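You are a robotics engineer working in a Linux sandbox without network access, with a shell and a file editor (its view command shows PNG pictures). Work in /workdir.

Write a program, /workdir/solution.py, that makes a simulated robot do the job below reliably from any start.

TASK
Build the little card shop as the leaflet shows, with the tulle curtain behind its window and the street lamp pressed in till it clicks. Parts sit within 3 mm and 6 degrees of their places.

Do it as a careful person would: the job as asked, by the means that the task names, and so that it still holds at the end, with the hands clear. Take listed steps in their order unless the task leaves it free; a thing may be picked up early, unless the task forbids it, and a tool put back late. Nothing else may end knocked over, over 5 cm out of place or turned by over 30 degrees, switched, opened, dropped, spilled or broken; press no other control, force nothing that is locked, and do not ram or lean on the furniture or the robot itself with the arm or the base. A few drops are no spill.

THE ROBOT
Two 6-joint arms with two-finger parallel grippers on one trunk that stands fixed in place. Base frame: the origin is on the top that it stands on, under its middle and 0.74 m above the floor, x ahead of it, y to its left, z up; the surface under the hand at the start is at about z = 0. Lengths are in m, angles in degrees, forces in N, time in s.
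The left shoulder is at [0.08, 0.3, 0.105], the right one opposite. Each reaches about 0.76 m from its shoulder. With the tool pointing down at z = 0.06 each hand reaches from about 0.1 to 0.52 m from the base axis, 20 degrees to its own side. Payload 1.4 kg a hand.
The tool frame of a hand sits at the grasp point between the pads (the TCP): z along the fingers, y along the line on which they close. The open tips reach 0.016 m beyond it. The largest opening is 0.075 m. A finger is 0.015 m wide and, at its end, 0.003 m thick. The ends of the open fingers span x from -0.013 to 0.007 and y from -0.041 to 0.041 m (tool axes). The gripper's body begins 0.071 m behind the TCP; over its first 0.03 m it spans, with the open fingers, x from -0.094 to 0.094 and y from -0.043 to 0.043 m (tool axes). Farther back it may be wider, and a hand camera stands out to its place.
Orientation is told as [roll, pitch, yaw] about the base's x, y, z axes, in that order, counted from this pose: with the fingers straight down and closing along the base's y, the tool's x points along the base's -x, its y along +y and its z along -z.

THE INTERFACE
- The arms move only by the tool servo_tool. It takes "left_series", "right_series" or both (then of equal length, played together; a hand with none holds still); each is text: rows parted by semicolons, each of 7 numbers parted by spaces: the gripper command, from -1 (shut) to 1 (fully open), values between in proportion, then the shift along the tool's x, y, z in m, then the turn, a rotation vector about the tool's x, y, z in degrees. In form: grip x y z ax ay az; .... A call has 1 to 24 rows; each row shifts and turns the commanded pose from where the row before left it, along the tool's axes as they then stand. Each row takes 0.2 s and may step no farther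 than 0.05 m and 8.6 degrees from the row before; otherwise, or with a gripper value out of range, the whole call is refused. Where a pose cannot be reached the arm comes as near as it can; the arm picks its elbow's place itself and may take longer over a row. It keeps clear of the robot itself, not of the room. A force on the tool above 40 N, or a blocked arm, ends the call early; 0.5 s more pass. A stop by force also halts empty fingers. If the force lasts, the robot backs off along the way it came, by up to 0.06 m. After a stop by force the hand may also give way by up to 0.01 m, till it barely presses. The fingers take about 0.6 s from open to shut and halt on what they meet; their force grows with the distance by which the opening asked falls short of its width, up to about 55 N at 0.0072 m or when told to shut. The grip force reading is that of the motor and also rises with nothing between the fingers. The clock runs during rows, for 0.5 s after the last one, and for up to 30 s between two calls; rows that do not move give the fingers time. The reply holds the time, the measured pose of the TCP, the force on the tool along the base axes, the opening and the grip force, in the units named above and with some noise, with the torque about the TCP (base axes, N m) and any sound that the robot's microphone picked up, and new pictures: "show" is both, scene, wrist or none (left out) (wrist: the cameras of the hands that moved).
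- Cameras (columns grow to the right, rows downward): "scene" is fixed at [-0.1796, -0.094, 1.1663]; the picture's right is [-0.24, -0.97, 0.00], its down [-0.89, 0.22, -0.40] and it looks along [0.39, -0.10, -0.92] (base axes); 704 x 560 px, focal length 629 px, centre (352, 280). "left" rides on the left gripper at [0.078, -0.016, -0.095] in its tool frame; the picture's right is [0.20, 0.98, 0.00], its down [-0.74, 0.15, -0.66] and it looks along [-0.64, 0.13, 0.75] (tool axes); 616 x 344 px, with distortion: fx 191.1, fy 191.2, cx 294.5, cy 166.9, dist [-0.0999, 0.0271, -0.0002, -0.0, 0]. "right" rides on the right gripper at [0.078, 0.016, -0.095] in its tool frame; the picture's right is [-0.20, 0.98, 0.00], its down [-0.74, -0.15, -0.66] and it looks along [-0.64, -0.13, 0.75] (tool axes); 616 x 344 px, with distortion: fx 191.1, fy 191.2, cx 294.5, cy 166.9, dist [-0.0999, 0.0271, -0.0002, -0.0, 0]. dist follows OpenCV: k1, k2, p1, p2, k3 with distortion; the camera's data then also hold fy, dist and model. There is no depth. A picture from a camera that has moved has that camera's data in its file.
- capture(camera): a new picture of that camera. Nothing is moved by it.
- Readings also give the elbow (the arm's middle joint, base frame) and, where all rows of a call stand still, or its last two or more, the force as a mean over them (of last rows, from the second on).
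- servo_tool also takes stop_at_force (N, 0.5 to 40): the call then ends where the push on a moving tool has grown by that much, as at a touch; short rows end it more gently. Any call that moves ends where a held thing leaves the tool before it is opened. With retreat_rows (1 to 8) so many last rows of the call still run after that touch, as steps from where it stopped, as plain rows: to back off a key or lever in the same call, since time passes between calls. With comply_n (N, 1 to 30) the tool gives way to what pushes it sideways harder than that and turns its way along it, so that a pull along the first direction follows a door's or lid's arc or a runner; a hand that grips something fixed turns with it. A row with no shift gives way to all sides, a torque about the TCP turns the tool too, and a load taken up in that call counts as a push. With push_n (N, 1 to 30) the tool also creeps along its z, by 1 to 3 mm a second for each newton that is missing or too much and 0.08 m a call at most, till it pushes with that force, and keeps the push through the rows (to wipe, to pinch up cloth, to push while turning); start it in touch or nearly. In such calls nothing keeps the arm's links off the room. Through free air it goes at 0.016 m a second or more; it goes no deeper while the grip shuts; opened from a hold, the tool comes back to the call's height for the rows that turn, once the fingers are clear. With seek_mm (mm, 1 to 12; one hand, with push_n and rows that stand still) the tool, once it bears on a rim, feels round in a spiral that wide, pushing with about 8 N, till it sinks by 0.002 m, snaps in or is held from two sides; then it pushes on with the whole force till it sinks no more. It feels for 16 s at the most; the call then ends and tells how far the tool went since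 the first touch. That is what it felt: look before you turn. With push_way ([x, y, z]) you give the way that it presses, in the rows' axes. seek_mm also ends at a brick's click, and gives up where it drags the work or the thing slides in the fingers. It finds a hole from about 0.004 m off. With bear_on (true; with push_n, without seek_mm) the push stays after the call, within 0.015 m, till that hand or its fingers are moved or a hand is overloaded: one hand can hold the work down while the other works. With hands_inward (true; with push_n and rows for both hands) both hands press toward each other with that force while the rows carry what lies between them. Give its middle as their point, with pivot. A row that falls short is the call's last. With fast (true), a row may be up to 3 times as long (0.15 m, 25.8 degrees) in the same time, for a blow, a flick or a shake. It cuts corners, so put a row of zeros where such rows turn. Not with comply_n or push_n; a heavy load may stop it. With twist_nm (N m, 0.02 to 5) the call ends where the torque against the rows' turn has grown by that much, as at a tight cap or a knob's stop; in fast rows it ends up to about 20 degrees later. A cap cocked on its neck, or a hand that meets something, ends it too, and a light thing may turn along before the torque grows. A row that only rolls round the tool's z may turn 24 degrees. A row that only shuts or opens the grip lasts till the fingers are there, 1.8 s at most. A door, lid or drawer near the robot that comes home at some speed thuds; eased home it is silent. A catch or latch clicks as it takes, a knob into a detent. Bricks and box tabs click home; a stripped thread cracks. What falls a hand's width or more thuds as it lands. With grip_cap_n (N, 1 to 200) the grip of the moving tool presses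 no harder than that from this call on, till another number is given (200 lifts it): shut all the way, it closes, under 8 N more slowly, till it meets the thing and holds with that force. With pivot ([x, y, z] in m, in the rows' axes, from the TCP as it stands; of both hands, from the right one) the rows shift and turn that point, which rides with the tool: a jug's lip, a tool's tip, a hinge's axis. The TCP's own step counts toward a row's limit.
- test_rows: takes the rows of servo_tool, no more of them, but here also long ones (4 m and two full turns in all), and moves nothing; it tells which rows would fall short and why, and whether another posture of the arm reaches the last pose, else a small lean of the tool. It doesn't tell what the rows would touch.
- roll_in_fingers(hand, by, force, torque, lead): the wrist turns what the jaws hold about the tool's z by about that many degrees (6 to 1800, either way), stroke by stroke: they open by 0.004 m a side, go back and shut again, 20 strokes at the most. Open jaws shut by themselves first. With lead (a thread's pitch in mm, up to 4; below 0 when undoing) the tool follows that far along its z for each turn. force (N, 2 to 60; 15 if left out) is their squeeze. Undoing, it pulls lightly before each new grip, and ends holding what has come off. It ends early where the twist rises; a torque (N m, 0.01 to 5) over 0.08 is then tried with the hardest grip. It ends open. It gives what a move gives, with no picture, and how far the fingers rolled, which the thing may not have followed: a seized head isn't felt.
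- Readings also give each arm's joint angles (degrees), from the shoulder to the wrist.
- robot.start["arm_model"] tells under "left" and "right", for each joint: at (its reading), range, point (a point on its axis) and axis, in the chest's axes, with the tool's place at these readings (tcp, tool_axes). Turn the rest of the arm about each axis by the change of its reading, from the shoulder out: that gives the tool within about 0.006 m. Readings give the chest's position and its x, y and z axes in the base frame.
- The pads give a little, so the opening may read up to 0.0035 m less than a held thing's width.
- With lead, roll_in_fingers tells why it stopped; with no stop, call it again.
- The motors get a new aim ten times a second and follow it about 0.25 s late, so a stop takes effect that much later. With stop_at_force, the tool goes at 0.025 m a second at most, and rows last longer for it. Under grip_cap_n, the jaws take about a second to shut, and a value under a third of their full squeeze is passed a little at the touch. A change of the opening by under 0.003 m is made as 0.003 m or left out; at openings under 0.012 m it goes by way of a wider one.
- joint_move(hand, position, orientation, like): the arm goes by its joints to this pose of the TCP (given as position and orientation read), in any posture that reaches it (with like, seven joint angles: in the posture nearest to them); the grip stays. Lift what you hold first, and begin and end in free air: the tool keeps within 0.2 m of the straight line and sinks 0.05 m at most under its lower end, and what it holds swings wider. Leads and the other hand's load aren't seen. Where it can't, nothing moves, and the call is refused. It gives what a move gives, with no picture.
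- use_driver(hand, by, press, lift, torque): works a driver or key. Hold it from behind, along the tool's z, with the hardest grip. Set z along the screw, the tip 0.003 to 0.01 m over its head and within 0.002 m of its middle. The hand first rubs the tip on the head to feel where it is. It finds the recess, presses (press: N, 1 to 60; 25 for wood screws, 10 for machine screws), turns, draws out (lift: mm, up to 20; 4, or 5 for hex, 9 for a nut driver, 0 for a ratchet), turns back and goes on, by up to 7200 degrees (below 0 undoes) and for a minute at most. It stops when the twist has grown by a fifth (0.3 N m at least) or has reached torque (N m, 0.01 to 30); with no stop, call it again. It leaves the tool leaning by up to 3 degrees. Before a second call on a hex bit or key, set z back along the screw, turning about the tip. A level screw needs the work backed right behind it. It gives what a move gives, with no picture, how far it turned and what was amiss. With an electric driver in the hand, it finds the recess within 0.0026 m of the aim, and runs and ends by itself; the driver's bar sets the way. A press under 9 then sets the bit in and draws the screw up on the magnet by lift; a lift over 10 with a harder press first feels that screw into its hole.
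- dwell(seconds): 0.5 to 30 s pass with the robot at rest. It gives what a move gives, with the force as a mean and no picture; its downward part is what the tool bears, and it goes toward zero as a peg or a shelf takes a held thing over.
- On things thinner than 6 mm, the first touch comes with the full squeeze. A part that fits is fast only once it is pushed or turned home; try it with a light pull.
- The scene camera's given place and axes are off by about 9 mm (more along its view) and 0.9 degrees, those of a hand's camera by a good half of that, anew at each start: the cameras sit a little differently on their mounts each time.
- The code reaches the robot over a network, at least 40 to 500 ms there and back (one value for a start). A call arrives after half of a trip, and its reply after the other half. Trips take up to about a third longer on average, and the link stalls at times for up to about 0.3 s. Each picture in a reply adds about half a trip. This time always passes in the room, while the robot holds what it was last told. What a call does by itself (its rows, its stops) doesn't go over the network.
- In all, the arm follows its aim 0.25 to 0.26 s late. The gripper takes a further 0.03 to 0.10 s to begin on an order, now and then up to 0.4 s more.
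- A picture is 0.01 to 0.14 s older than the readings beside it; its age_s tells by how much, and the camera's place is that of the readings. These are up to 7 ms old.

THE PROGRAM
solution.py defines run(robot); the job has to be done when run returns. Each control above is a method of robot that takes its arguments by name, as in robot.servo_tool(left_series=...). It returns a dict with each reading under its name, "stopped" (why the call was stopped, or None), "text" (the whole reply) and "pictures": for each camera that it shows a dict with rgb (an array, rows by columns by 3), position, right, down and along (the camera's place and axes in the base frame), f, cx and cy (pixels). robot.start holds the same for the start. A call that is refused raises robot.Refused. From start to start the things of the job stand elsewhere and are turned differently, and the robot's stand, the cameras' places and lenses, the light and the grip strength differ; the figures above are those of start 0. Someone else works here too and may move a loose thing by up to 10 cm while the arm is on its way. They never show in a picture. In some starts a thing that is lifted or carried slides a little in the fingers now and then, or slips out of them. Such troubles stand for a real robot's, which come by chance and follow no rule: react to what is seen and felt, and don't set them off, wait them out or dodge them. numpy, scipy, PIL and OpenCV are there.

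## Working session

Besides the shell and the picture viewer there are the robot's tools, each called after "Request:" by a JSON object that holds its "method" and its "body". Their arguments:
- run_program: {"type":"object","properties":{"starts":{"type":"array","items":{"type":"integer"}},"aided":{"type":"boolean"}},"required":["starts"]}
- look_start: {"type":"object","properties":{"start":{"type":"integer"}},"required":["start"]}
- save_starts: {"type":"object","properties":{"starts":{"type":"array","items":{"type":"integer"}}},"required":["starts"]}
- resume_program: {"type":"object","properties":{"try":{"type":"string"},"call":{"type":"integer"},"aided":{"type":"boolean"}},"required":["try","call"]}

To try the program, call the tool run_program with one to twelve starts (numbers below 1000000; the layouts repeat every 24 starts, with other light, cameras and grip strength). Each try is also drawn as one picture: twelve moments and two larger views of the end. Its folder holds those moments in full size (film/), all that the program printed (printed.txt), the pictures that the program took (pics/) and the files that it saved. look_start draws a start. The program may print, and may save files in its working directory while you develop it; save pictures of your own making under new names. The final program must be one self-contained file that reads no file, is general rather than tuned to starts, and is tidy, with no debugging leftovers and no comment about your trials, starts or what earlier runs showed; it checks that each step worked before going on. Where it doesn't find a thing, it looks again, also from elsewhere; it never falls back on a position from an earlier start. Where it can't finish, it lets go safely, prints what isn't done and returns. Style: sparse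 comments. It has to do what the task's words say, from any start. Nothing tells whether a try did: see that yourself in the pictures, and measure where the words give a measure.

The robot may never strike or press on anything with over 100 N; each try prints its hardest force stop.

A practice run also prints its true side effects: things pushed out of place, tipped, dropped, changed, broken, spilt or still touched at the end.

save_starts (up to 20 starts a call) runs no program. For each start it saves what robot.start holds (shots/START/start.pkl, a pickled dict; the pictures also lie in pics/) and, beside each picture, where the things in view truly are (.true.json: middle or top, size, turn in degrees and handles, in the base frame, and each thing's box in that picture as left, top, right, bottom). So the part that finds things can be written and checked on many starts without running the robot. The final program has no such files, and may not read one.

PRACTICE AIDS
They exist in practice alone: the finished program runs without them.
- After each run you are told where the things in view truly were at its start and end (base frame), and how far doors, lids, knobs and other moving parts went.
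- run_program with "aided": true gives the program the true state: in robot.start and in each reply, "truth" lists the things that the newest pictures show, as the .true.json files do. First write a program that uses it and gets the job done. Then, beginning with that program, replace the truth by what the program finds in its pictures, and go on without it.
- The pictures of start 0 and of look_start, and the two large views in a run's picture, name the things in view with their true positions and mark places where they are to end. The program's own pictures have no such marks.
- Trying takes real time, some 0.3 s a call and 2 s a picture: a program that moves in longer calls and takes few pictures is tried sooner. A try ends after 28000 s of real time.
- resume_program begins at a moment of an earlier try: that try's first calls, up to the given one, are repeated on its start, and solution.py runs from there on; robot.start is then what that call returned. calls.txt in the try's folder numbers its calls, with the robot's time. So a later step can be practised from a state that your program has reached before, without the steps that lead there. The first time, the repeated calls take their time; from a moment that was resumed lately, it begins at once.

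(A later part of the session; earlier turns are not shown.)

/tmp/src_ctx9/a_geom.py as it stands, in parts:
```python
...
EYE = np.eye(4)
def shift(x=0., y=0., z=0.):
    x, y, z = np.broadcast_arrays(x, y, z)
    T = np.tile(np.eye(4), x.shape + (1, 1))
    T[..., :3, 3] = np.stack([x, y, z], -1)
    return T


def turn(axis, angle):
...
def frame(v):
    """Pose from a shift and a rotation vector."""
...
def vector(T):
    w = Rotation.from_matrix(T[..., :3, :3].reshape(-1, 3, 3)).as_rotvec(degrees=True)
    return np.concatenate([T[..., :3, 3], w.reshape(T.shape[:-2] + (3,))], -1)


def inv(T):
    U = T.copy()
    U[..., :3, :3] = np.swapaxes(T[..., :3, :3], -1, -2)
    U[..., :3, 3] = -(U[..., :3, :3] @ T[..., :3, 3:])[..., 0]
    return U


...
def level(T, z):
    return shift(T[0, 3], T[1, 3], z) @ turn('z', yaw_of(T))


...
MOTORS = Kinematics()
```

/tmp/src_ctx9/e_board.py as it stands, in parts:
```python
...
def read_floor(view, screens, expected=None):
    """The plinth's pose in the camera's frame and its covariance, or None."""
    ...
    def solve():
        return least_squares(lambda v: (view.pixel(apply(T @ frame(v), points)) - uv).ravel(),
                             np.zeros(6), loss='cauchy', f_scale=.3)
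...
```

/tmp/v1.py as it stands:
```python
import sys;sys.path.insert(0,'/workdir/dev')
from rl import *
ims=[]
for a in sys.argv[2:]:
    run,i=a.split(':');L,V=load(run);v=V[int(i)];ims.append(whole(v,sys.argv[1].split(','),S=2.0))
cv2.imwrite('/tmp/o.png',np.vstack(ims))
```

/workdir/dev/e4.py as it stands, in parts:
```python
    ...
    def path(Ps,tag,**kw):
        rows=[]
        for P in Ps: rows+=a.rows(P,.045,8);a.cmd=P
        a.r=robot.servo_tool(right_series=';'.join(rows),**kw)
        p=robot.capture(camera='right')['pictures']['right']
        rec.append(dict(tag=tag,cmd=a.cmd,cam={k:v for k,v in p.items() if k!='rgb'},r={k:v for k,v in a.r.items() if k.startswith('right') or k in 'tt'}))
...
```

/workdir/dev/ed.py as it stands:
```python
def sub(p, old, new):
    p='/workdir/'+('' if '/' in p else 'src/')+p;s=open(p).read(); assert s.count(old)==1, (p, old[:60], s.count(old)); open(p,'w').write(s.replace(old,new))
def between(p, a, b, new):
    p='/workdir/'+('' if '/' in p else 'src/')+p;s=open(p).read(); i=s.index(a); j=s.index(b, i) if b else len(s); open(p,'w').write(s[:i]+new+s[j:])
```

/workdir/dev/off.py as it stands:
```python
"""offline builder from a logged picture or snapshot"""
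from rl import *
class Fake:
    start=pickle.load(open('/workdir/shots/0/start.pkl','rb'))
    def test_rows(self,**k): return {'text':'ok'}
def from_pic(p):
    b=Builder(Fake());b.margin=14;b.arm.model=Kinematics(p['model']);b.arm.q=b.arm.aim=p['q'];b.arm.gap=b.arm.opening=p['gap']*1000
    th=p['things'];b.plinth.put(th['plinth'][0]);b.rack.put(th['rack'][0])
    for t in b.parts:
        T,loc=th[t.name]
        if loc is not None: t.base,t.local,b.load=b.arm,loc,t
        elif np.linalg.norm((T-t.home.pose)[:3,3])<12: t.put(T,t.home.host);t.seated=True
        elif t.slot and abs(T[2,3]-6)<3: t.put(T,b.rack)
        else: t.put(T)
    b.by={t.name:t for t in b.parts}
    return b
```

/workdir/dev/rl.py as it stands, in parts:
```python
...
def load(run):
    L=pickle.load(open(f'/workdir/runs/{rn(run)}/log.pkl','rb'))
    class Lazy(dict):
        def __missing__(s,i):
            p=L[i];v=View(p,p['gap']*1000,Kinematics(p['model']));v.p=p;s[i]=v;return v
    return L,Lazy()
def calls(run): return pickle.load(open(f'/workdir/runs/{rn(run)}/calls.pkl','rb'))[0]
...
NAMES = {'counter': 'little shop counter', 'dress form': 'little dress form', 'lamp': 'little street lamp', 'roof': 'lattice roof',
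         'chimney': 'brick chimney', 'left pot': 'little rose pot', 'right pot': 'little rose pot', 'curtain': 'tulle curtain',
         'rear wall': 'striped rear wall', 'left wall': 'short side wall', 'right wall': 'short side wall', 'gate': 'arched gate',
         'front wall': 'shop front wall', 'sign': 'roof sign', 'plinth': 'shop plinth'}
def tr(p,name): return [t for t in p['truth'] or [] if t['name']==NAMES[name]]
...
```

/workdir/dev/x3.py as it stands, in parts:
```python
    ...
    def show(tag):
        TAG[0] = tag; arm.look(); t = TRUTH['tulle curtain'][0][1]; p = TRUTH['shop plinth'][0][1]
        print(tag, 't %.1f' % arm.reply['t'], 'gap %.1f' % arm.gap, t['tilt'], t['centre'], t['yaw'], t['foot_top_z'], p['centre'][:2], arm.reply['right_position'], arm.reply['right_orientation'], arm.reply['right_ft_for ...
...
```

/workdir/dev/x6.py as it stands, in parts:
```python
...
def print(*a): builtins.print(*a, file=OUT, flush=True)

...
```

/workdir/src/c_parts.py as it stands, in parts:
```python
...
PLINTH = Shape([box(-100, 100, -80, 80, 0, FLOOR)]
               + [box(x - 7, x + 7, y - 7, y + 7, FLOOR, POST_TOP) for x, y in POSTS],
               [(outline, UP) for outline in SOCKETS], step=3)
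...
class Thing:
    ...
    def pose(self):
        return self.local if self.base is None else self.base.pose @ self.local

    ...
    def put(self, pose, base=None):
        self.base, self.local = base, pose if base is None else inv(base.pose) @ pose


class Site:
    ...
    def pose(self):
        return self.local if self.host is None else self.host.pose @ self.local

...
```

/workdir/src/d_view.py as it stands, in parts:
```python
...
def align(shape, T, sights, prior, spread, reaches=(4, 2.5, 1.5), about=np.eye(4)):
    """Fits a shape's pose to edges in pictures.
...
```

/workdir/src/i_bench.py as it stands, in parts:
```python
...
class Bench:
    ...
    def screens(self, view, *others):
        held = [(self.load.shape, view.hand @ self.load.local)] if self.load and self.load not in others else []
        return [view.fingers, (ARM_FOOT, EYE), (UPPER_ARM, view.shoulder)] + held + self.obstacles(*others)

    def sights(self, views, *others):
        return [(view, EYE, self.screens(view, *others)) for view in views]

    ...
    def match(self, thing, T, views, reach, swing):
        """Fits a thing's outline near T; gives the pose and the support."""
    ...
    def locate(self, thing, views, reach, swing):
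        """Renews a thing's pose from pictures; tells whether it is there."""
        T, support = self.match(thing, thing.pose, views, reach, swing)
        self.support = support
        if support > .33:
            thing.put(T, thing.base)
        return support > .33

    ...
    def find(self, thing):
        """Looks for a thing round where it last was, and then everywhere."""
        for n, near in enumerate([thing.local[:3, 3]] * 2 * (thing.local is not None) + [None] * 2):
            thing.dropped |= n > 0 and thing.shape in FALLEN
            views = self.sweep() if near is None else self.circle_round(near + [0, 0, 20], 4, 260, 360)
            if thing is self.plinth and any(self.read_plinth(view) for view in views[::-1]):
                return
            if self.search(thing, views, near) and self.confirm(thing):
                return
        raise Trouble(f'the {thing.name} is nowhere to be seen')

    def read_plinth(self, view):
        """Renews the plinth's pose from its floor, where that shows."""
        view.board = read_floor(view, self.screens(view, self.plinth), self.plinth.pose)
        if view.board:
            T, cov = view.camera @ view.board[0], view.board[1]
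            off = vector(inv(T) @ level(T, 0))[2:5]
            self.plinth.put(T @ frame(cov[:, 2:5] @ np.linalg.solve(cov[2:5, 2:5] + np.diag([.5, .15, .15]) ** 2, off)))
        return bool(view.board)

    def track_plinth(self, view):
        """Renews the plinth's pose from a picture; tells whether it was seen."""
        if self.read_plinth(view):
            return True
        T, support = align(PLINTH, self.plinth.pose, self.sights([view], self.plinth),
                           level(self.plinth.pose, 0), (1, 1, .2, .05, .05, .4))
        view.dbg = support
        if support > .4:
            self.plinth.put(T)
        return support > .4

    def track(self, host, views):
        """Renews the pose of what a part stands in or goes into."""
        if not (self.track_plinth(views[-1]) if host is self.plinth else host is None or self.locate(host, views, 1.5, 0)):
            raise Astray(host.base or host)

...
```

View /tmp/o.png

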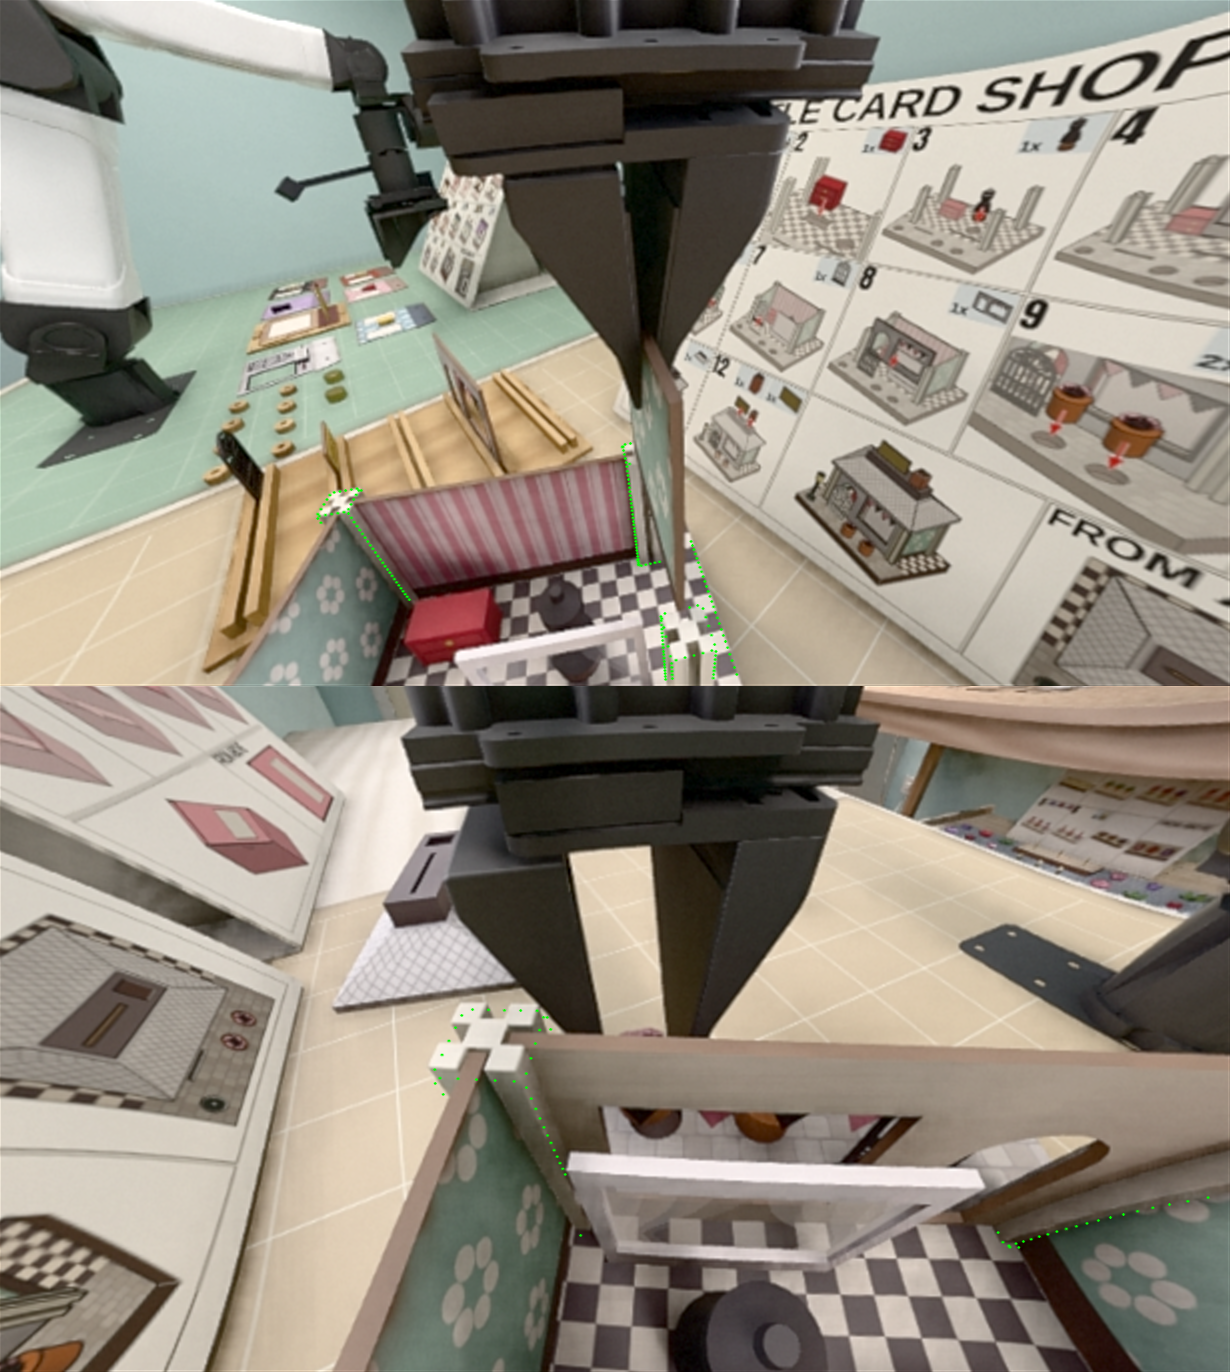

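```bash
cd /workdir; grep -h "   locate" runs/03[0-3]_*/dev.txt | sed -E 's/   locate (.*) [0-9]+ ([0-9.]+) \[.*/\2 \1/' | sort -n | awk '{k=$2" "$3; if($1<.52) low[k]=low[k]" "$1; n[k]++} END{for(k in n) print k, n[k], low[k]}'; grep -h "   plinth" runs/03[0-3]_*/dev.txt | grep -E "\] 0\.[0-9]+$" | awk '{print $NF}' | sort -n | head -30 | tr '\n' ' '; sed -n '/== rear wall/,$p' runs/033_start17/dev.txt | cut -c1-170 | head -40
```

```text
roof  56  0.50 0.51 0.51
plinth  75  0.43 0.45 0.48 0.49 0.50 0.50 0.50
rack  244  0.29 0.30 0.33 0.33 0.33 0.33 0.34 0.34 0.34 0.34 0.35 0.36 0.36 0.37 0.37 0.37 0.37 0.37 0.37 0.38 0.38 0.38 0.38 0.39 0.39 0.40 0.40 0.40 0.40 0.41 0.42 0.42 0.43 0.43 0.43 0.43 0.43 0.44 0.44 0.44 0.44 0.44 0.45 0.45 0.45 0.45 0.46 0.46 0.46 0.47 0.47 0.47 0.47 0.47 0.47 0.48 0.48 0.49 0.49 0.49 0.49 0.50 0.50 0.50 0.50 0.51 0.51 0.51 0.51 0.51 0.51 0.51 0.51
chimney  22  0.43 0.47 0.47
left pot 40  0.31 0.32
dress form 40  0.47 0.48
counter  50  0.32 0.35 0.50
left wall 8  0.16 0.21 0.23 0.26 0.30
right pot 34  0.50
lamp  36  0.42 0.49
0.29 0.36 0.44 0.53 0.54 0.58 0.58 0.59 0.59 0.6 0.6 0.61 0.62 0.63 0.63 0.64 0.64 0.64 0.64 0.64 0.65 0.65 0.65 0.65 0.65 0.65 0.66 0.66 0.66 0.66 == rear wall cost 0.5 tilt -10 [ 0.  0. 66.] to [  0.  62. 101.] pic 63 call 205
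   locate rack 63 0.45 [ 311.93 -193.1     0.53  -90.84]
   locate rack 64 0.46 [ 311.98 -192.23    0.3   -90.59]
   take [-1.53  0.08  1.38 -0.05  0.13  0.05] [ 1.06  0.    1.37 -0.    0.13  0.  ]
   gap 1.9 force 58 call 216
   !! call 217 stopped in row 6 (right hand): the held thing left the tool; the commanded pose is now the measured one ['heard: thud', 'stopped in row 6 (right hand): the
Trouble with the rear wall: stopped in row 6 (right hand): the held thing left the tool; the commanded pose is now the measured one.
 recover 217 67
   search rear wall 0.23 0.30 tilt 0
   search rear wall 0.20 0.28 tilt 0
   search rear wall 0.29 0.28 tilt 0
   search rear wall 0.31 0.28 tilt 0
Trouble with the rear wall: the rear wall is nowhere to be seen.
 recover 278 95
   search rear wall 0.25 0.42 tilt 0
   search rear wall 0.25 0.32 tilt 0
   search rear wall 0.31 0.26 tilt 0
   search rear wall 0.32 0.30 tilt 0
Trouble with the rear wall: the rear wall is nowhere to be seen.
 recover 337 123
   search rear wall 0.30 0.30 tilt 0
   search rear wall 0.25 0.22 tilt 0
   search rear wall 0.30 0.29 tilt 0
   search rear wall 0.29 0.25 tilt 0
Trouble with the rear wall: the rear wall is nowhere to be seen.
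 recover 396 151
   search rear wall 0.24 0.19 tilt 0
   search rear wall 0.26 0.44 tilt 0
   search rear wall 0.30 0.24 tilt 0
   search rear wall 0.36 0.29 tilt 0
Trouble with the rear wall: the rear wall is nowhere to be seen.
 recover 456 179
   search rear wall 0.25 0.34 tilt 0
   search rear wall 0.25 0.28 tilt 0
   search rear wall 0.32 0.31 tilt 0
   search rear wall 0.29 0.27 tilt 0
Trouble with the rear wall: the rear wall is nowhere to be seen.
 recover 515 207
   search rear wall 0.22 0.38 tilt 0
   search rear wall 0.24 0.41 tilt 0
```

```bash
cd /workdir; for s in 9 12 13 17 21 23; do echo -n "$s: "; grep -h "   locate rack" runs/033_start$s/dev.txt | awk '{printf "%s:%s ", $3,$4}'; echo; done; python /tmp/v1.py rack 33_17:64 33_17:69
```

```text
9: 22:0.54 53:0.61 54:0.60 63:0.51 64:0.51 71:0.62 72:0.60 79:0.66 80:0.66 87:0.72 88:0.70 101:0.70 102:0.69 146:0.76 147:0.78 148:0.75 155:0.68 167:0.66 168:0.67 
12: 22:0.50 53:0.60 54:0.59 63:0.51 64:0.52 71:0.56 72:0.47 79:0.66 80:0.66 87:0.67 88:0.63 101:0.67 102:0.67 
13: 22:0.47 53:0.61 54:0.61 63:0.54 64:0.54 71:0.51 72:0.52 79:0.68 80:0.67 87:0.72 88:0.58 107:0.68 108:0.69 
17: 22:0.44 53:0.56 54:0.55 63:0.45 64:0.46 
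21: 22:0.50 62:0.61 63:0.56 72:0.48 73:0.50 80:0.54 81:0.51 88:0.67 89:0.58 105:0.68 106:0.68 124:0.66 125:0.65 128:0.78 129:0.76 130:0.77 131:0.77 135:0.70 136:0.69 
23: 22:0.52 53:0.60 54:0.59 74:0.59 75:0.59 82:0.59 83:0.57 90:0.60 91:0.59 98:0.69 99:0.64 112:0.65 113:0.65 
```

View /tmp/o.png

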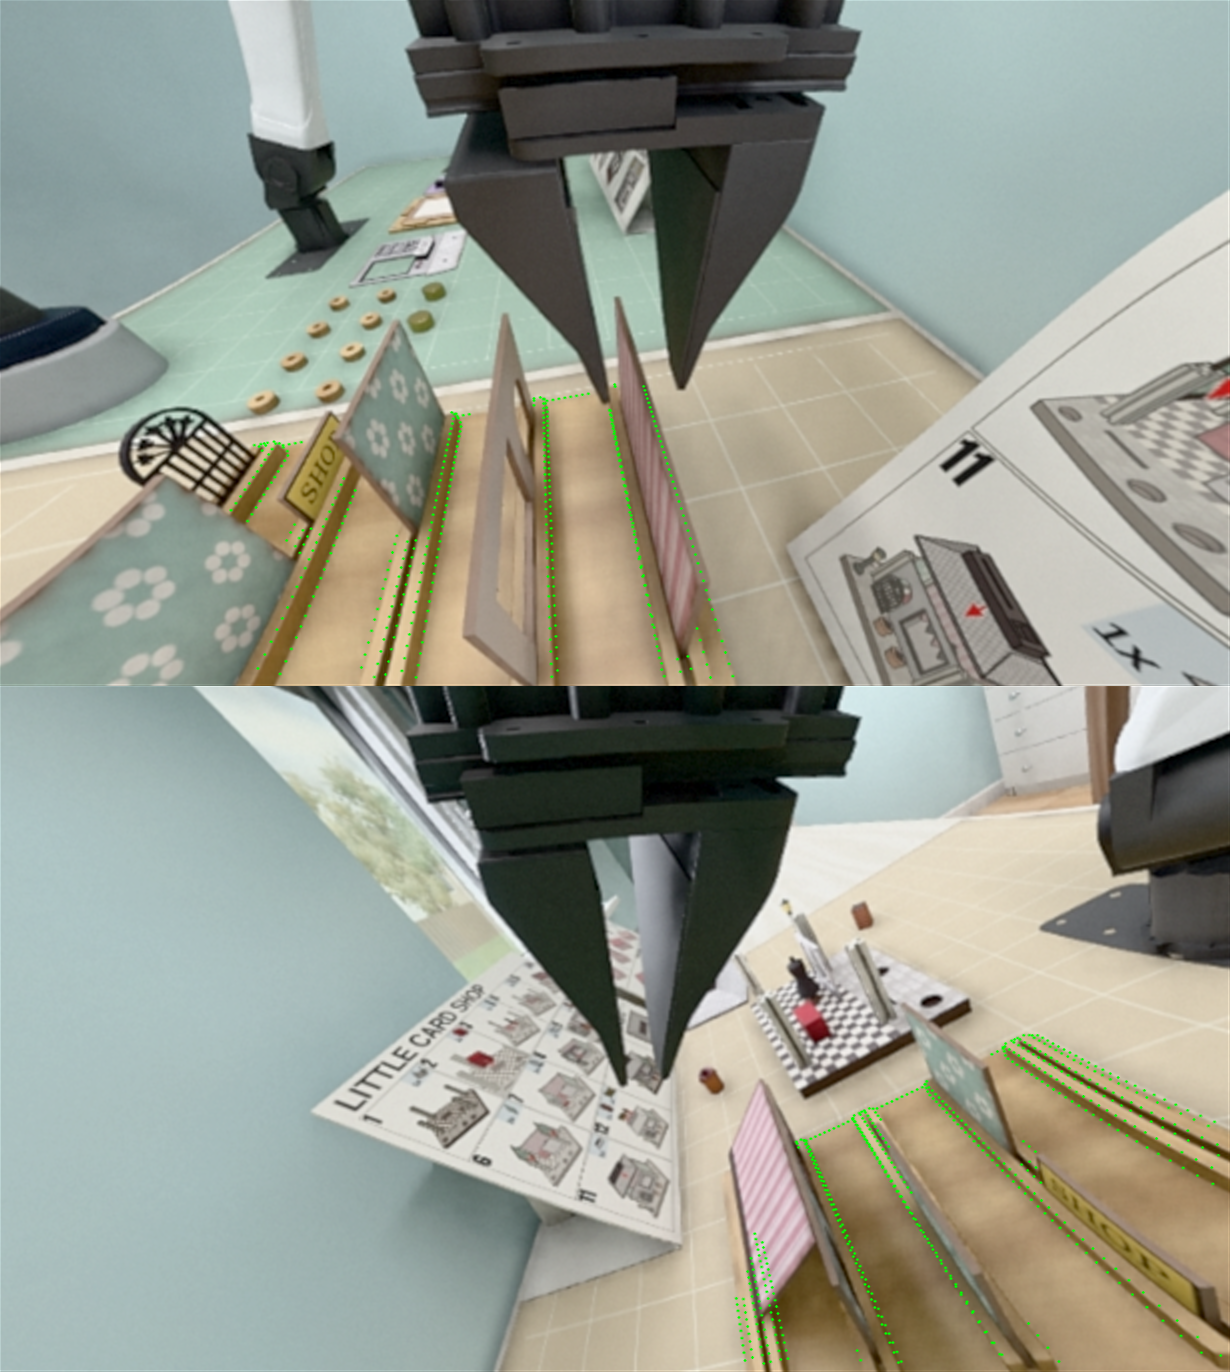

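```bash
cd /workdir; grep -l "left the tool" runs/*/printed.txt runs/*/dev.txt runs/*/calls.txt 2>/dev/null | cut -d/ -f2 | sort -u | tr '\n' ' '; echo; cat > /tmp/s2.py <<'EOF'
import sys;sys.path.insert(0,'/workdir/dev')
from rl import *
n=0
for d in sorted(glob.glob('/workdir/runs/0[1-9]*_start*')):
    try: C=pickle.load(open(d+'/calls.pkl','rb'));C=C[0] if isinstance(C,tuple) else C
    except Exception: continue
    for i,c in enumerate(C):
        if c['stopped'] and 'left the tool' in c['stopped']:
            L=pickle.load(open(d+'/log.pkl','rb'));name=c['tag']
            T=MOTORS.pose(c['q']) if 'q' in c else MOTORS.pose(C[i-1]['q']) if 'q' in C[i-1] else EYE
            after=[t for p in L if p.get('n',0)>c['n'] for t in (tr(p,name) if name in NAMES else [])]
            print(d[-11:],name,c['n'],c['stopped'][:18],'t',c['t'],T[:3,3].round(0),[(t['centre'],t['tilt']) for t in after[:2]])
EOF
python /tmp/s2.py; grep -c SLID runs/03*/dev.txt | tr '\n' ' '
```

```text
021_start0 022_start7 022_start9 027_start8 028_start1 028_start16 028_start6 028_start9 029_start1 029_start6 029_start9 030_start1 030_start7 033_start17 
/021_start0 roof 551 stopped in row 5 ( t 919.3 [ 383. -737.   78.] [([0.383, -0.732, 0.023], 0), ([0.383, -0.732, 0.023], 0)]
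/022_start7 sign 562 stopped in row 10  t 832.5 [ 270. -162.   58.] [([0.284, -0.14, 0.016], 59), ([0.284, -0.14, 0.016], 59)]
/022_start9 counter 106 stopped in row 8 ( t 241.2 [ 178. -459.  157.] [([0.219, -0.477, 0.026], 90), ([0.219, -0.477, 0.026], 90)]
runs/030_start1/dev.txt:0 runs/030_start7/dev.txt:0 runs/030_start9/dev.txt:0 runs/031_start1/dev.txt:0 runs/031_start9/dev.txt:0 runs/032_start15/dev.txt:2 runs/032_start16/dev.txt:0 runs/032_start2/dev.txt:0 runs/032_start21/dev.txt:0 runs/032_start23/dev.txt:0 runs/032_start4/dev.txt:2 runs/032_start6/dev.txt:4 runs/032_start9/dev.txt:5 runs/033_start12/dev.txt:0 runs/033_start13/dev.txt:2 runs/033_start17/dev.txt:0 runs/033_start21/dev.txt:0 runs/033_start23/dev.txt:0 runs/033_start9/dev.txt:2 Traceback (most recent call last):
  File "/tmp/s2.py", line 9, in <module>
    L=pickle.load(open(d+'/log.pkl','rb'));name=c['tag']
                  ~~~~^^^^^^^^^^^^^^^^^^^
FileNotFoundError: [Errno 2] No such file or directory: '/workdir/runs/027_start8/log.pkl'
```

```bash
cd /workdir; sed -i "s/L=pickle.load(open(d+'\/log.pkl','rb'));name/L=pickle.load(open(d+'\/log.pkl','rb')) if glob.glob(d+'\/log.pkl') else [];name/" /tmp/s2.py; python /tmp/s2.py; grep -h "^==" runs/02[1-9]*/dev.txt runs/03*/dev.txt runs/02[1-5]*/printed.txt | wc -l; ls start0/ start0/pics shots/0; cat shots/0/pics/*scene*.true.json | python -c "
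import json,sys
for t in json.load(sys.stdin) if True else []: print(t)" 2>&1 | head -40 | cut -c1-220
```

```text
/021_start0 roof 551 stopped in row 5 ( t 919.3 [ 383. -737.   78.] [([0.383, -0.732, 0.023], 0), ([0.383, -0.732, 0.023], 0)]
/022_start7 sign 562 stopped in row 10  t 832.5 [ 270. -162.   58.] [([0.284, -0.14, 0.016], 59), ([0.284, -0.14, 0.016], 59)]
/022_start9 counter 106 stopped in row 8 ( t 241.2 [ 178. -459.  157.] [([0.219, -0.477, 0.026], 90), ([0.219, -0.477, 0.026], 90)]
/027_start8  248 stopped in row 1 ( t 391.9 [ 337. -439.  103.] []
/028_start1  201 stopped in row 5 ( t 375.7 [ 337. -391.   84.] []
028_start16  194 stopped in row 4 ( t 329.1 [ 338. -311.   86.] []
/028_start6  191 stopped in row 5 ( t 352.9 [ 279. -361.   83.] []
/028_start9  161 stopped in row 3 ( t 301.6 [ 222. -393.   93.] []
/029_start1  177 stopped in row 6 ( t 349.7 [ 337. -386.   83.] []
/029_start1  254 stopped in row 6 ( t 450.2 [ 337. -387.   85.] []
/029_start1  338 stopped in row 6 ( t 558.8 [ 338. -386.   88.] []
/029_start1  428 stopped in row 6 ( t 677.4 [ 334. -382.   82.] []
/029_start1  518 stopped in row 6 ( t 790.4 [ 338. -385.   84.] []
/029_start1  623 stopped in row 6 ( t 929.1 [ 339. -384.   85.] []
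/029_start6  184 stopped in row 6 ( t 355.6 [ 275. -361.   78.] []
/029_start9  199 stopped in row 5 ( t 362.8 [ 222. -426.   84.] []
/029_start9  297 stopped in row 5 ( t 470.2 [ 223. -427.   84.] []
/029_start9  399 stopped in row 5 ( t 583.3 [ 224. -427.   83.] []
/029_start9  480 stopped in row 5 ( t 670.6 [ 225. -424.   83.] []
/029_start9  572 stopped in row 5 ( t 771.0 [ 225. -426.   85.] []
/029_start9  665 stopped in row 5 ( t 874.4 [ 225. -425.   83.] []
/030_start1  211 stopped in row 9 ( t 390.0 [ 335. -388.   84.] []
/030_start1  309 stopped in row 12  t 526.5 [ 337. -390.   88.] []
/030_start1  408 stopped in row 13  t 659.1 [ 336. -389.   89.] []
/030_start1  502 stopped in row 12  t 788.5 [ 336. -388.   83.] []
/030_start1  571 stopped in row 12  t 886.1 [ 335. -389.   90.] []
/030_start1  675 stopped in row 13  t 1029.8 [ 335. -389.   85.] []
/030_start1  762 stopped in row 12  t 1148.7 [ 336. -389.   86.] []
/030_start7  191 stopped in row 11  t 330.9 [ 274. -416.   82.] []
/030_start7  262 stopped in row 9 ( t 410.1 [ 274. -417.   83.] []
/030_start7  363 stopped in row 11  t 520.5 [ 273. -415.   86.] []
/030_start7  459 stopped in row 11  t 627.7 [ 273. -417.   86.] []
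/030_start7  556 stopped in row 9 ( t 737.9 [ 273. -415.   87.] []
/030_start7  641 stopped in row 11  t 834.1 [ 273. -417.   82.] []
/030_start7  718 stopped in row 8 ( t 922.0 [ 274. -418.   81.] []
033_start17 rear wall 217 stopped in row 6 ( t 502.8 [ 427. -190.  192.] [([0.402, -0.221, 0.046], 46), ([0.402, -0.221, 0.046], 46)]
417
shots/0:
pics
start.pkl

start0/:
pics

start0/pics:
000_left.json
000_left.png
000_right.json
000_right.png
000_scene.json
000_scene.png
time_s
things
```

View /workdir/start0/pics/000_scene.png

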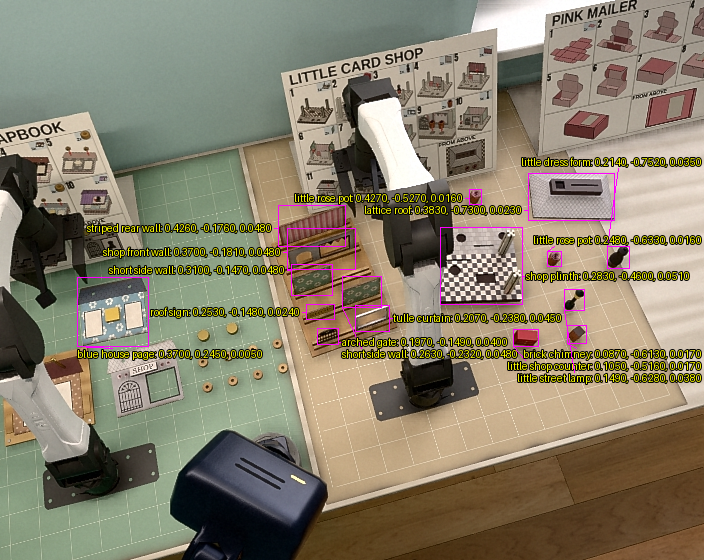

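```bash
cd /workdir; cat > /tmp/e7.py <<'EOF'
from ed import *
between('i_bench.py', "    def read_plinth(self, view):", "    def track(self, host", '''    def read_plinth(self, view):
        """The plinth's pose from its floor, or None where that does not show."""
        view.board = read_floor(view, self.screens(view, self.plinth), self.plinth.pose)
        if view.board:
            T, cov = view.camera @ view.board[0], view.board[1]
            off = vector(inv(T) @ level(T, 0))[2:5]
            return T @ frame(cov[:, 2:5] @ np.linalg.solve(cov[2:5, 2:5] + np.diag([.5, .15, .15]) ** 2, off))

    def track_plinth(self, view):
        """Renews the plinth's pose from its floor, its outline or its walls; tells whether it was seen."""
        known, T, support = self.plinth.pose, self.read_plinth(view), 1
        if T is None or np.linalg.norm((T - known)[:3, 3]) > 5:
            fits = [align(PLINTH, U, self.sights([view], self.plinth), level(U, 0), (1, 1, .2, .05, .05, .4))
                    for U in (known, T) if U is not None]
            T, support = max(fits, key=lambda f: f[1])
            view.dbg = support
        if support > .47:
            self.plinth.put(T)
        return support > .47 or self.locate(self.plinth, [view], 1.5, 0)

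''')
sub('i_bench.py', "any(self.read_plinth(view) for view in views[::-1])", "any(self.track_plinth(view) for view in views[::-1])")
sub('i_bench.py', '''        if support > .33:
            thing.put(T, thing.base)
        return support > .33''', '''        if support > .39:
            thing.put(T, thing.base)
        return support > .39''')
EOF
cd dev; PYTHONPATH=. python /tmp/e7.py; cd ..; cat > /tmp/j5.py <<'EOF'
import sys;sys.path.insert(0,'/workdir/dev')
from off import *
L,V=load('33_21')
for i in (94,159):
    b=from_pic(L[i]);P=b.plinth.pose;b.support=0;print(b.track_plinth(V[i]),V[i].dbg,b.support,vector(inv(P)@b.plinth.pose))
# moved plinth
for i in (92,93,94,158,159,163,164,165):
  for d in (shift(20,0),shift(0,-40)@turn('z',10),shift(-60,50)):
    b=from_pic(L[i]);P=b.plinth.pose;b.plinth.put(P@d);b.support=0;print(i,b.track_plinth(V[i]),np.round(V[i].dbg,2),'%.2f'%b.support,vector(inv(P)@b.plinth.pose))
EOF
python /tmp/j5.py;  ./mk.sh dev/hook.py dev/x6.py
```

```text
True 0.700429617354482 0 [ 0.51  0.07 -0.09  0.    0.   -0.12]
True 0.2904108375697051 0.47497706531876976 [ 2.17 -1.37 -0.24  0.04  0.11 -0.42]
92 False 0.18 0.35 [20. -0.  0.  0.  0.  0.]
92 False 0.2 0.17 [  0. -40.  -0.  -0.  -0.  10.]
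92 False 0.22 0.17 [-60.  50.   0.   0.   0.   0.]
93 False 0.15 0.36 [20.  0.  0.  0.  0.  0.]
93 False 0.26 0.20 [  0. -40.  -0.  -0.  -0.  10.]
93 False 0.19 0.17 [-60.  50.   0.   0.   0.   0.]
94 False 0.17 0.37 [20.  0.  0.  0.  0.  0.]
94 False 0.2 0.14 [  0. -40.  -0.  -0.  -0.  10.]
94 False 0.17 0.16 [-60.  50.   0.   0.   0.   0.]
158 True [33.   90.07 27.78 23.    7.59] 0.00 [18.73  0.45  0.01  0.03 -0.01 -0.31]
158 False 0.14 0.14 [  0. -40.  -0.   0.  -0.  10.]
158 False 0.27 0.21 [-60.  50.   0.   0.   0.   0.]
159 False 0.19 0.31 [20. -0.  0.  0.  0.  0.]
159 False 0.19 0.12 [  0. -40.   0.  -0.   0.  10.]
159 False 0.3 0.23 [-60.  50.  -0.   0.   0.   0.]
163 False 0.22 0.32 [20. -0.  0.  0.  0.  0.]
163 False 0.15 0.13 [  0. -40.   0.  -0.   0.  10.]
163 False 0.24 0.20 [-60.  50.  -0.   0.   0.   0.]
164 False 0.3 0.32 [20. -0.  0.  0.  0.  0.]
164 False 0.12 0.14 [  0. -40.  -0.  -0.  -0.  10.]
164 False 0.31 0.20 [-60.  50.  -0.   0.   0.   0.]
165 False 0.29 0.28 [20.  0.  0.  0.  0.  0.]
165 False 0.13 0.12 [ -0. -40.   0.  -0.   0.  10.]
165 False 0.36 0.28 [-60.  50.  -0.   0.   0.   0.]
2095 solution.py
```

```bash
cd /workdir; cat > /tmp/e8.py <<'EOF'
from ed import *
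sub('i_bench.py', "return support > .47 or self.locate(self.plinth, [view], 1.5, 0)", "return support > .47 or self.match(self.plinth, known, [view], 1.5, 0)[1] > .39")
EOF
cd dev; PYTHONPATH=. python /tmp/e8.py; cd ..; ./mk.sh dev/hook.py dev/x6.py
```

```text
2095 solution.py
```

Request:
{"method": "run_program", "body": {"starts": [19,20], "aided": true}}

```text
start 19: the program ran to its end; ended at 1004 s after 644 calls; force stops 0; side effects: none; picture: runs/034_start19/film.png
truly, at the start (base frame, m): shop plinth middle [0.258, -0.393, 0.051], turned -95.0 degrees; striped rear wall middle [0.437, -0.178, 0.048], turned -90.0 degrees; short side wall middle [0.269, -0.219, 0.048], turned -90.0 degrees; short side wall middle [0.324, -0.139, 0.048], turned -90.0 degrees; shop front wall middle [0.381, -0.179, 0.048], turned -90.0 degrees; tulle curtain middle [0.213, -0.22, 0.045], turned -90.0 degrees; arched gate middle [0.211, -0.13, 0.04], turned -90.0 degrees; little dress form middle [0.351, -0.535, 0.035], turned -87.0 degrees; little shop counter middle [0.08, -0.637, 0.017], turned 1.0 degrees; little rose pot middle [0.075, -0.446, 0.016], turned 72.0 degrees; little rose pot middle [0.22, -0.594, 0.016], turned 44.0 degrees; lattice roof middle [0.378, -0.708, 0.023], turned -112.0 degrees; roof sign middle [0.267, -0.134, 0.024], turned -90.0 degrees; brick chimney middle [0.398, -0.527, 0.017], turned -108.0 degrees; little street lamp middle [0.248, -0.757, 0.038], turned 56.0 degrees; blue house page middle [0.37, 0.245, 0.005], turned -92.0 degrees
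truly, at the end (base frame, m): shop plinth middle [0.258, -0.393, 0.051], turned -95.0 degrees; short side wall middle [0.283, -0.323, 0.058], turned 176.0 degrees; shop front wall middle [0.236, -0.391, 0.058], turned -95.0 degrees; arched gate middle [0.222, -0.352, 0.042], turned 87.0 degrees; lattice roof middle [0.278, -0.395, 0.118], turned -96.0 degrees; brick chimney middle [0.274, -0.43, 0.148], turned -6.0 degrees; little street lamp middle [0.204, -0.309, 0.046], turned 124.0 degrees; blue house page middle [0.37, 0.245, 0.005], turned -92.0 degrees; scrapbook leaflet middle [0.579, 0.38, 0.133], turned -90.0 degrees; back cover middle [0.23, 0.38, 0.035], turned -90.0 degrees; shop-front cover middle [0.218, 0.2, 0.006], turned -88.0 degrees; pink house page middle [0.37, 0.515, 0.005], turned -88.0 degrees; card shop leaflet middle [0.593, -0.4, 0.133], turned -92.0 degrees; slotted panel stand middle [0.324, -0.179, 0.009], turned -90.0 degrees; brass thumb nut middle [0.27, 0.08, 0.006], turned 90.0 degrees; wooden spacer bead middle [0.218, 0.09, 0.005], turned 90.0 degrees

start 20: the program ran to its end; ended at 3905 s after 2961 calls; force stops 0; side effects: none; picture: runs/034_start20/film.png
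truly, at the start (base frame, m): shop plinth middle [0.258, -0.311, 0.051], turned 70.0 degrees; striped rear wall middle [0.435, -0.075, 0.048], turned -90.0 degrees; short side wall middle [0.267, -0.115, 0.048], turned -90.0 degrees; short side wall middle [0.323, -0.035, 0.048], turned -90.0 degrees; shop front wall middle [0.379, -0.075, 0.048], turned -90.0 degrees; tulle curtain middle [0.211, -0.115, 0.045], turned -90.0 degrees; arched gate middle [0.21, -0.025, 0.04], turned -90.0 degrees; little dress form middle [0.205, -0.467, 0.035], turned 144.0 degrees; little shop counter middle [0.143, -0.487, 0.017], turned -103.0 degrees; little rose pot middle [0.428, -0.275, 0.016], turned 162.0 degrees; little rose pot middle [0.265, -0.654, 0.016], turned -98.0 degrees; lattice roof middle [0.386, -0.553, 0.023], turned -101.0 degrees; roof sign middle [0.266, -0.03, 0.024], turned -90.0 degrees; brick chimney middle [0.11, -0.573, 0.017], turned 64.0 degrees; little street lamp middle [0.245, -0.536, 0.038], turned 80.0 degrees; blue house page middle [0.37, 0.345, 0.005], turned -92.0 degrees
truly, at the end (base frame, m): shop plinth middle [0.283, -0.294, 0.051], turned 70.0 degrees; striped rear wall middle [0.435, -0.075, 0.048], turned -90.0 degrees; short side wall middle [0.267, -0.115, 0.048], turned -90.0 degrees; short side wall middle [0.323, -0.035, 0.048], turned -90.0 degrees; shop front wall middle [0.379, -0.075, 0.048], turned -90.0 degrees; tulle curtain middle [0.211, -0.115, 0.045], turned -90.0 degrees; arched gate middle [0.21, -0.025, 0.04], turned -90.0 degrees; little dress form middle [0.205, -0.467, 0.035], turned 144.0 degrees; little shop counter middle [0.093, -0.693, 0.01], turned 4.0 degrees; little rose pot middle [0.428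, -0.275, 0.016], turned 162.0 degrees; little rose pot middle [0.265, -0.654, 0.016], turned -98.0 degrees; lattice roof middle [0.386, -0.553, 0.023], turned -101.0 degrees; roof sign middle [0.266, -0.03, 0.024], turned -90.0 degrees; brick chimney middle [0.11, -0.573, 0.017], turned 64.0 degrees; little street lamp middle [0.245, -0.536, 0.038], turned 80.0 degrees; blue house page middle [0.37, 0.345, 0.005], turned -92.0 degrees
```

```bash
cd /workdir; python dev/sum.py 34
```

```text
start19 slid rear wall[-0.25 4. -2.25] | The shop is built. | t 1003.2
start20 T:counter: stopped in row 8 (right hand): the held thing left the tool; the commanded pose | slid counter[0.25 0.75 0.25] | T:counter: stopped in row 9 (right hand): the held thing left the tool; the commanded pose | slid counter[-1. 12.5 1. ] | T:counter: stopped in row 1 (right hand): the held thing left the tool; the commanded pose | slid counter[0. 1. 0.] | slid counter[0.25 0.75 0. ] | slid counter[0.25 0.75 0.25] | slid counter[-0.25 2.25 1.75] | Stopping: the counter could not be set in. | Not done: counter, dress form, curtain, rear wall, left wall, right wall, gate, front wall | t 3904.6
```

```bash
cd /workdir; grep -n "==\|Trouble\|search\|recover\|examine\|!!\|locate counter\|take" runs/034_start20/dev.txt | cut -c1-170 | head -90; wc -l runs/034_start20/dev.txt
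```

```text
1:   search rack 0.66 0.55 tilt 0
2:   search roof 0.82 0.71 tilt 0
3:   search counter 0.60 0.71 tilt 0
4:   search dress form 0.62 0.48 tilt 0
5:   search left pot 0.78 0.68 tilt 0
6:   search right pot 0.75 0.48 tilt 0
7:   search lamp 0.46 0.58 tilt 0
8:   search chimney 0.78 0.69 tilt 0
10:   locate counter 24 0.71 [ 137.44 -486.05    0.52   75.97]
17:== counter cost 0.6 tilt -5 [ 0.  0. 36.] to [-34.  34.  16.] pic 37 call 88
18:   locate counter 37 0.77 [ 138.03 -486.35    0.5    76.25]
19:   locate counter 38 0.73 [ 138.48 -485.88    0.35   76.24]
20:   take [ 0.37 -0.07  0.38  0.21 -0.23  0.01] [ 0.37 -0.07  0.38  0.21 -0.23  0.01]
21:   !! call 98 stopped in row 8 (right hand): the held thing left the tool; the commanded pose is now the measured one ['stopped in row 8 (right hand): the held thing l
22:Trouble with the counter: stopped in row 8 (right hand): the held thing left the tool; the commanded pose is now the measured one.
23: recover 98 40
24:   search counter 0.69 0.78 tilt 89
25:   locate counter 47 0.72 [  99.61 -531.09    9.41  117.49]
26:== counter cost 24.7 tilt 90 [ 0. 11. 22.] to [  81. -693.    0.] pic 48 call 120
27:   locate counter 48 0.87 [  98.62 -530.77    8.69  117.19]
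28:   locate counter 49 0.83 [  98.86 -531.05    8.13  116.71]
29:   take [ 0.52 -0.29  0.08 -0.07 -0.05  0.04] [ 0.52 -0.29  0.08 -0.07 -0.05  0.04]
32:== counter cost 24.1 tilt 90 [ 0. 11. 22.] to [  81. -693.    0.] pic 54 call 140
33:   locate counter 54 0.88 [  81.53 -709.82    8.84 -126.86]
34:   locate counter 55 0.85 [  80.88 -710.01    8.   -126.33]
35:   take [ 2.4  -0.26  3.49  0.02  0.6  -0.  ] [ 2.4  -0.26  3.49  0.02  0.6  -0.  ]
38:== counter cost 24.1 tilt 90 [ 0. 11. 22.] to [  81. -693.    0.] pic 60 call 166
39:   locate counter 60 0.88 [  82.04 -711.45    8.87 -126.69]
40:   locate counter 61 0.86 [  81.75 -711.45    8.25 -126.22]
41:   take [-0.5  -0.32 -2.17 -0.08  0.08  0.01] [-0.5  -0.32 -2.17 -0.08  0.08  0.01]
44:== counter cost 24.1 tilt 90 [ 0. 11. 22.] to [  81. -693.    0.] pic 66 call 192
45:   locate counter 66 0.87 [  82.49 -712.84    8.85 -126.88]
46:   locate counter 67 0.83 [  82.63 -712.82    8.11 -126.68]
47:   take [-0.52 -0.35  1.8   0.1  -0.02 -0.06] [-0.52 -0.35  1.8   0.1  -0.02 -0.06]
50:== counter cost 24.1 tilt 90 [ 0. 11. 22.] to [  81. -693.    0.] pic 72 call 218
51:   locate counter 72 0.89 [  81.56 -712.48    8.73 -126.72]
52:   locate counter 73 0.84 [  81.67 -712.53    8.45 -126.37]
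53:   take [ 0.71 -0.27  1.65 -0.05  0.2   0.06] [ 0.71 -0.27  1.65 -0.05  0.2   0.06]
56:== counter cost 24.1 tilt 90 [ 0. 11. 22.] to [  81. -693.    0.] pic 78 call 242
57:   locate counter 78 0.88 [  82.28 -710.07    8.79 -126.5 ]
58:   locate counter 79 0.84 [  81.64 -710.08    8.02 -126.44]
59:   take [-1.3  -0.3   0.64  0.04  0.1  -0.01] [-1.3  -0.3   0.64  0.04  0.1  -0.01]
62:== counter cost 24.1 tilt 90 [ 0. 11. 22.] to [  81. -693.    0.] pic 84 call 266
63:   locate counter 84 0.87 [  81.71 -709.17    9.13 -125.08]
64:   locate counter 85 0.84 [  81.83 -709.17    8.25 -124.35]
65:   take [ 1.6  -0.29  2.33 -0.06  0.04  0.06] [ 1.6  -0.29  2.33 -0.06  0.04  0.06]
68:== counter cost 24.1 tilt 90 [ 0. 11. 22.] to [  81. -693.    0.] pic 90 call 292
69:   locate counter 90 0.88 [  82.08 -709.57    8.65 -126.82]
70:   locate counter 91 0.86 [  82.02 -709.56    8.04 -126.48]
71:   take [ 0.51 -0.36  1.15  0.02  0.14 -0.02] [ 0.51 -0.36  1.15  0.02  0.14 -0.02]
74:== counter cost 24.1 tilt 90 [ 0. 11. 22.] to [  81. -693.    0.] pic 96 call 318
75:   locate counter 96 0.88 [  82.04 -709.17    8.61 -126.95]
76:   locate counter 97 0.85 [  81.6  -709.16    8.1  -126.15]
77:   take [ 0.77 -0.34  1.48  0.12  0.24 -0.04] [ 0.77 -0.34  1.48  0.12  0.24 -0.04]
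80:== counter cost 24.1 tilt 90 [ 0. 11. 22.] to [  81. -693.    0.] pic 102 call 342
81:   locate counter 102 0.89 [  81.62 -711.17    8.96 -126.58]
82:   locate counter 103 0.75 [  81.43 -710.76    7.91 -128.09]
83:   take [-0.67 -0.32 -0.56 -0.1   0.    0.03] [-0.67 -0.32 -0.56 -0.1   0.    0.03]
86:== counter cost 24.1 tilt 90 [ 0. 11. 22.] to [  81. -693.    0.] pic 108 call 367
87:   locate counter 108 0.86 [  82.01 -714.92    8.81 -126.78]
88:   locate counter 109 0.70 [  80.33 -715.19    7.94 -126.47]
89:   take [-0.04 -0.39  0.68 -0.04 -0.05  0.03] [-0.04 -0.39  0.68 -0.04 -0.05  0.03]
92:== counter cost 24.1 tilt 90 [ 0. 11. 22.] to [  81. -693.    0.] pic 114 call 392
93:   locate counter 114 0.85 [  79.36 -714.08    9.16  127.72]
94:   locate counter 115 0.64 [  76.87 -713.73    8.27  127.66]
95:   take [-1.61 -0.25  0.09  0.   -0.    0.01] [-1.61 -0.25  0.09  0.   -0.    0.01]
98:== counter cost 24.1 tilt 90 [ 0. 11. 22.] to [  81. -693.    0.] pic 120 call 416
99:   locate counter 120 0.87 [  80.88 -712.74    8.77 -127.53]
100:   locate counter 121 0.71 [  79.45 -712.81    8.55 -126.62]
101:   take [-1.44 -0.25 -0.82 -0.12 -0.31  0.05] [-1.44 -0.25 -0.82 -0.12 -0.31  0.05]
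104:== counter cost 24.1 tilt 90 [ 0. 11. 22.] to [  81. -693.    0.] pic 126 call 442
105:   locate counter 126 0.86 [  81.19 -709.25    8.85 -126.86]
106:   locate counter 127 0.85 [  80.99 -709.2     8.02 -126.7 ]
107:   take [-0.4  -0.27 -1.15 -0.01  0.12  0.02] [-0.4  -0.27 -1.15 -0.01  0.12  0.02]
110:== counter cost 24.1 tilt 90 [ 0. 11. 22.] to [  81. -693.    0.] pic 132 call 468
111:   locate counter 132 0.87 [  81.27 -711.37    8.78 -127.26]
112:   locate counter 133 0.84 [  81.65 -711.33    7.78 -126.79]
113:   take [ 0.47 -0.34  0.83  0.05 -0.12  0.01] [ 0.47 -0.34  0.83  0.05 -0.12  0.01]
116:== counter cost 24.1 tilt 90 [ 0. 11. 22.] to [  81. -693.    0.] pic 138 call 490
117:   locate counter 138 0.87 [  81.55 -707.63    8.83 -126.12]
118:   locate counter 139 0.85 [  81.33 -707.44    8.23 -125.51]
119:   take [-1.   -0.27 -0.98  0.03 -0.31 -0.01] [-1.   -0.27 -0.98  0.03 -0.31 -0.01]
122:== counter cost 24.1 tilt 90 [ 0. 11. 22.] to [  81. -693.    0.] pic 144 call 511
123:   locate counter 144 0.88 [  81.51 -709.84    8.81 -126.74]
124:   locate counter 145 0.85 [  80.9  -709.99    8.08 -126.19]
125:   take [-0.08 -0.34  1.46  0.04  0.14 -0.01] [-0.08 -0.34  1.46  0.04  0.14 -0.01]
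128:== counter cost 24.1 tilt 90 [ 0. 11. 22.] to [  81. -693.    0.] pic 150 call 537
129:   locate counter 150 0.88 [  81.55 -709.96    8.82 -126.83]
130:   locate counter 151 0.70 [  81.2  -709.28    8.34 -126.39]
131:   take [ 0.1  -0.31  1.83  0.02  0.09  0.01] [ 0.1  -0.31  1.83  0.02  0.09  0.01]
780 runs/034_start20/dev.txt
```

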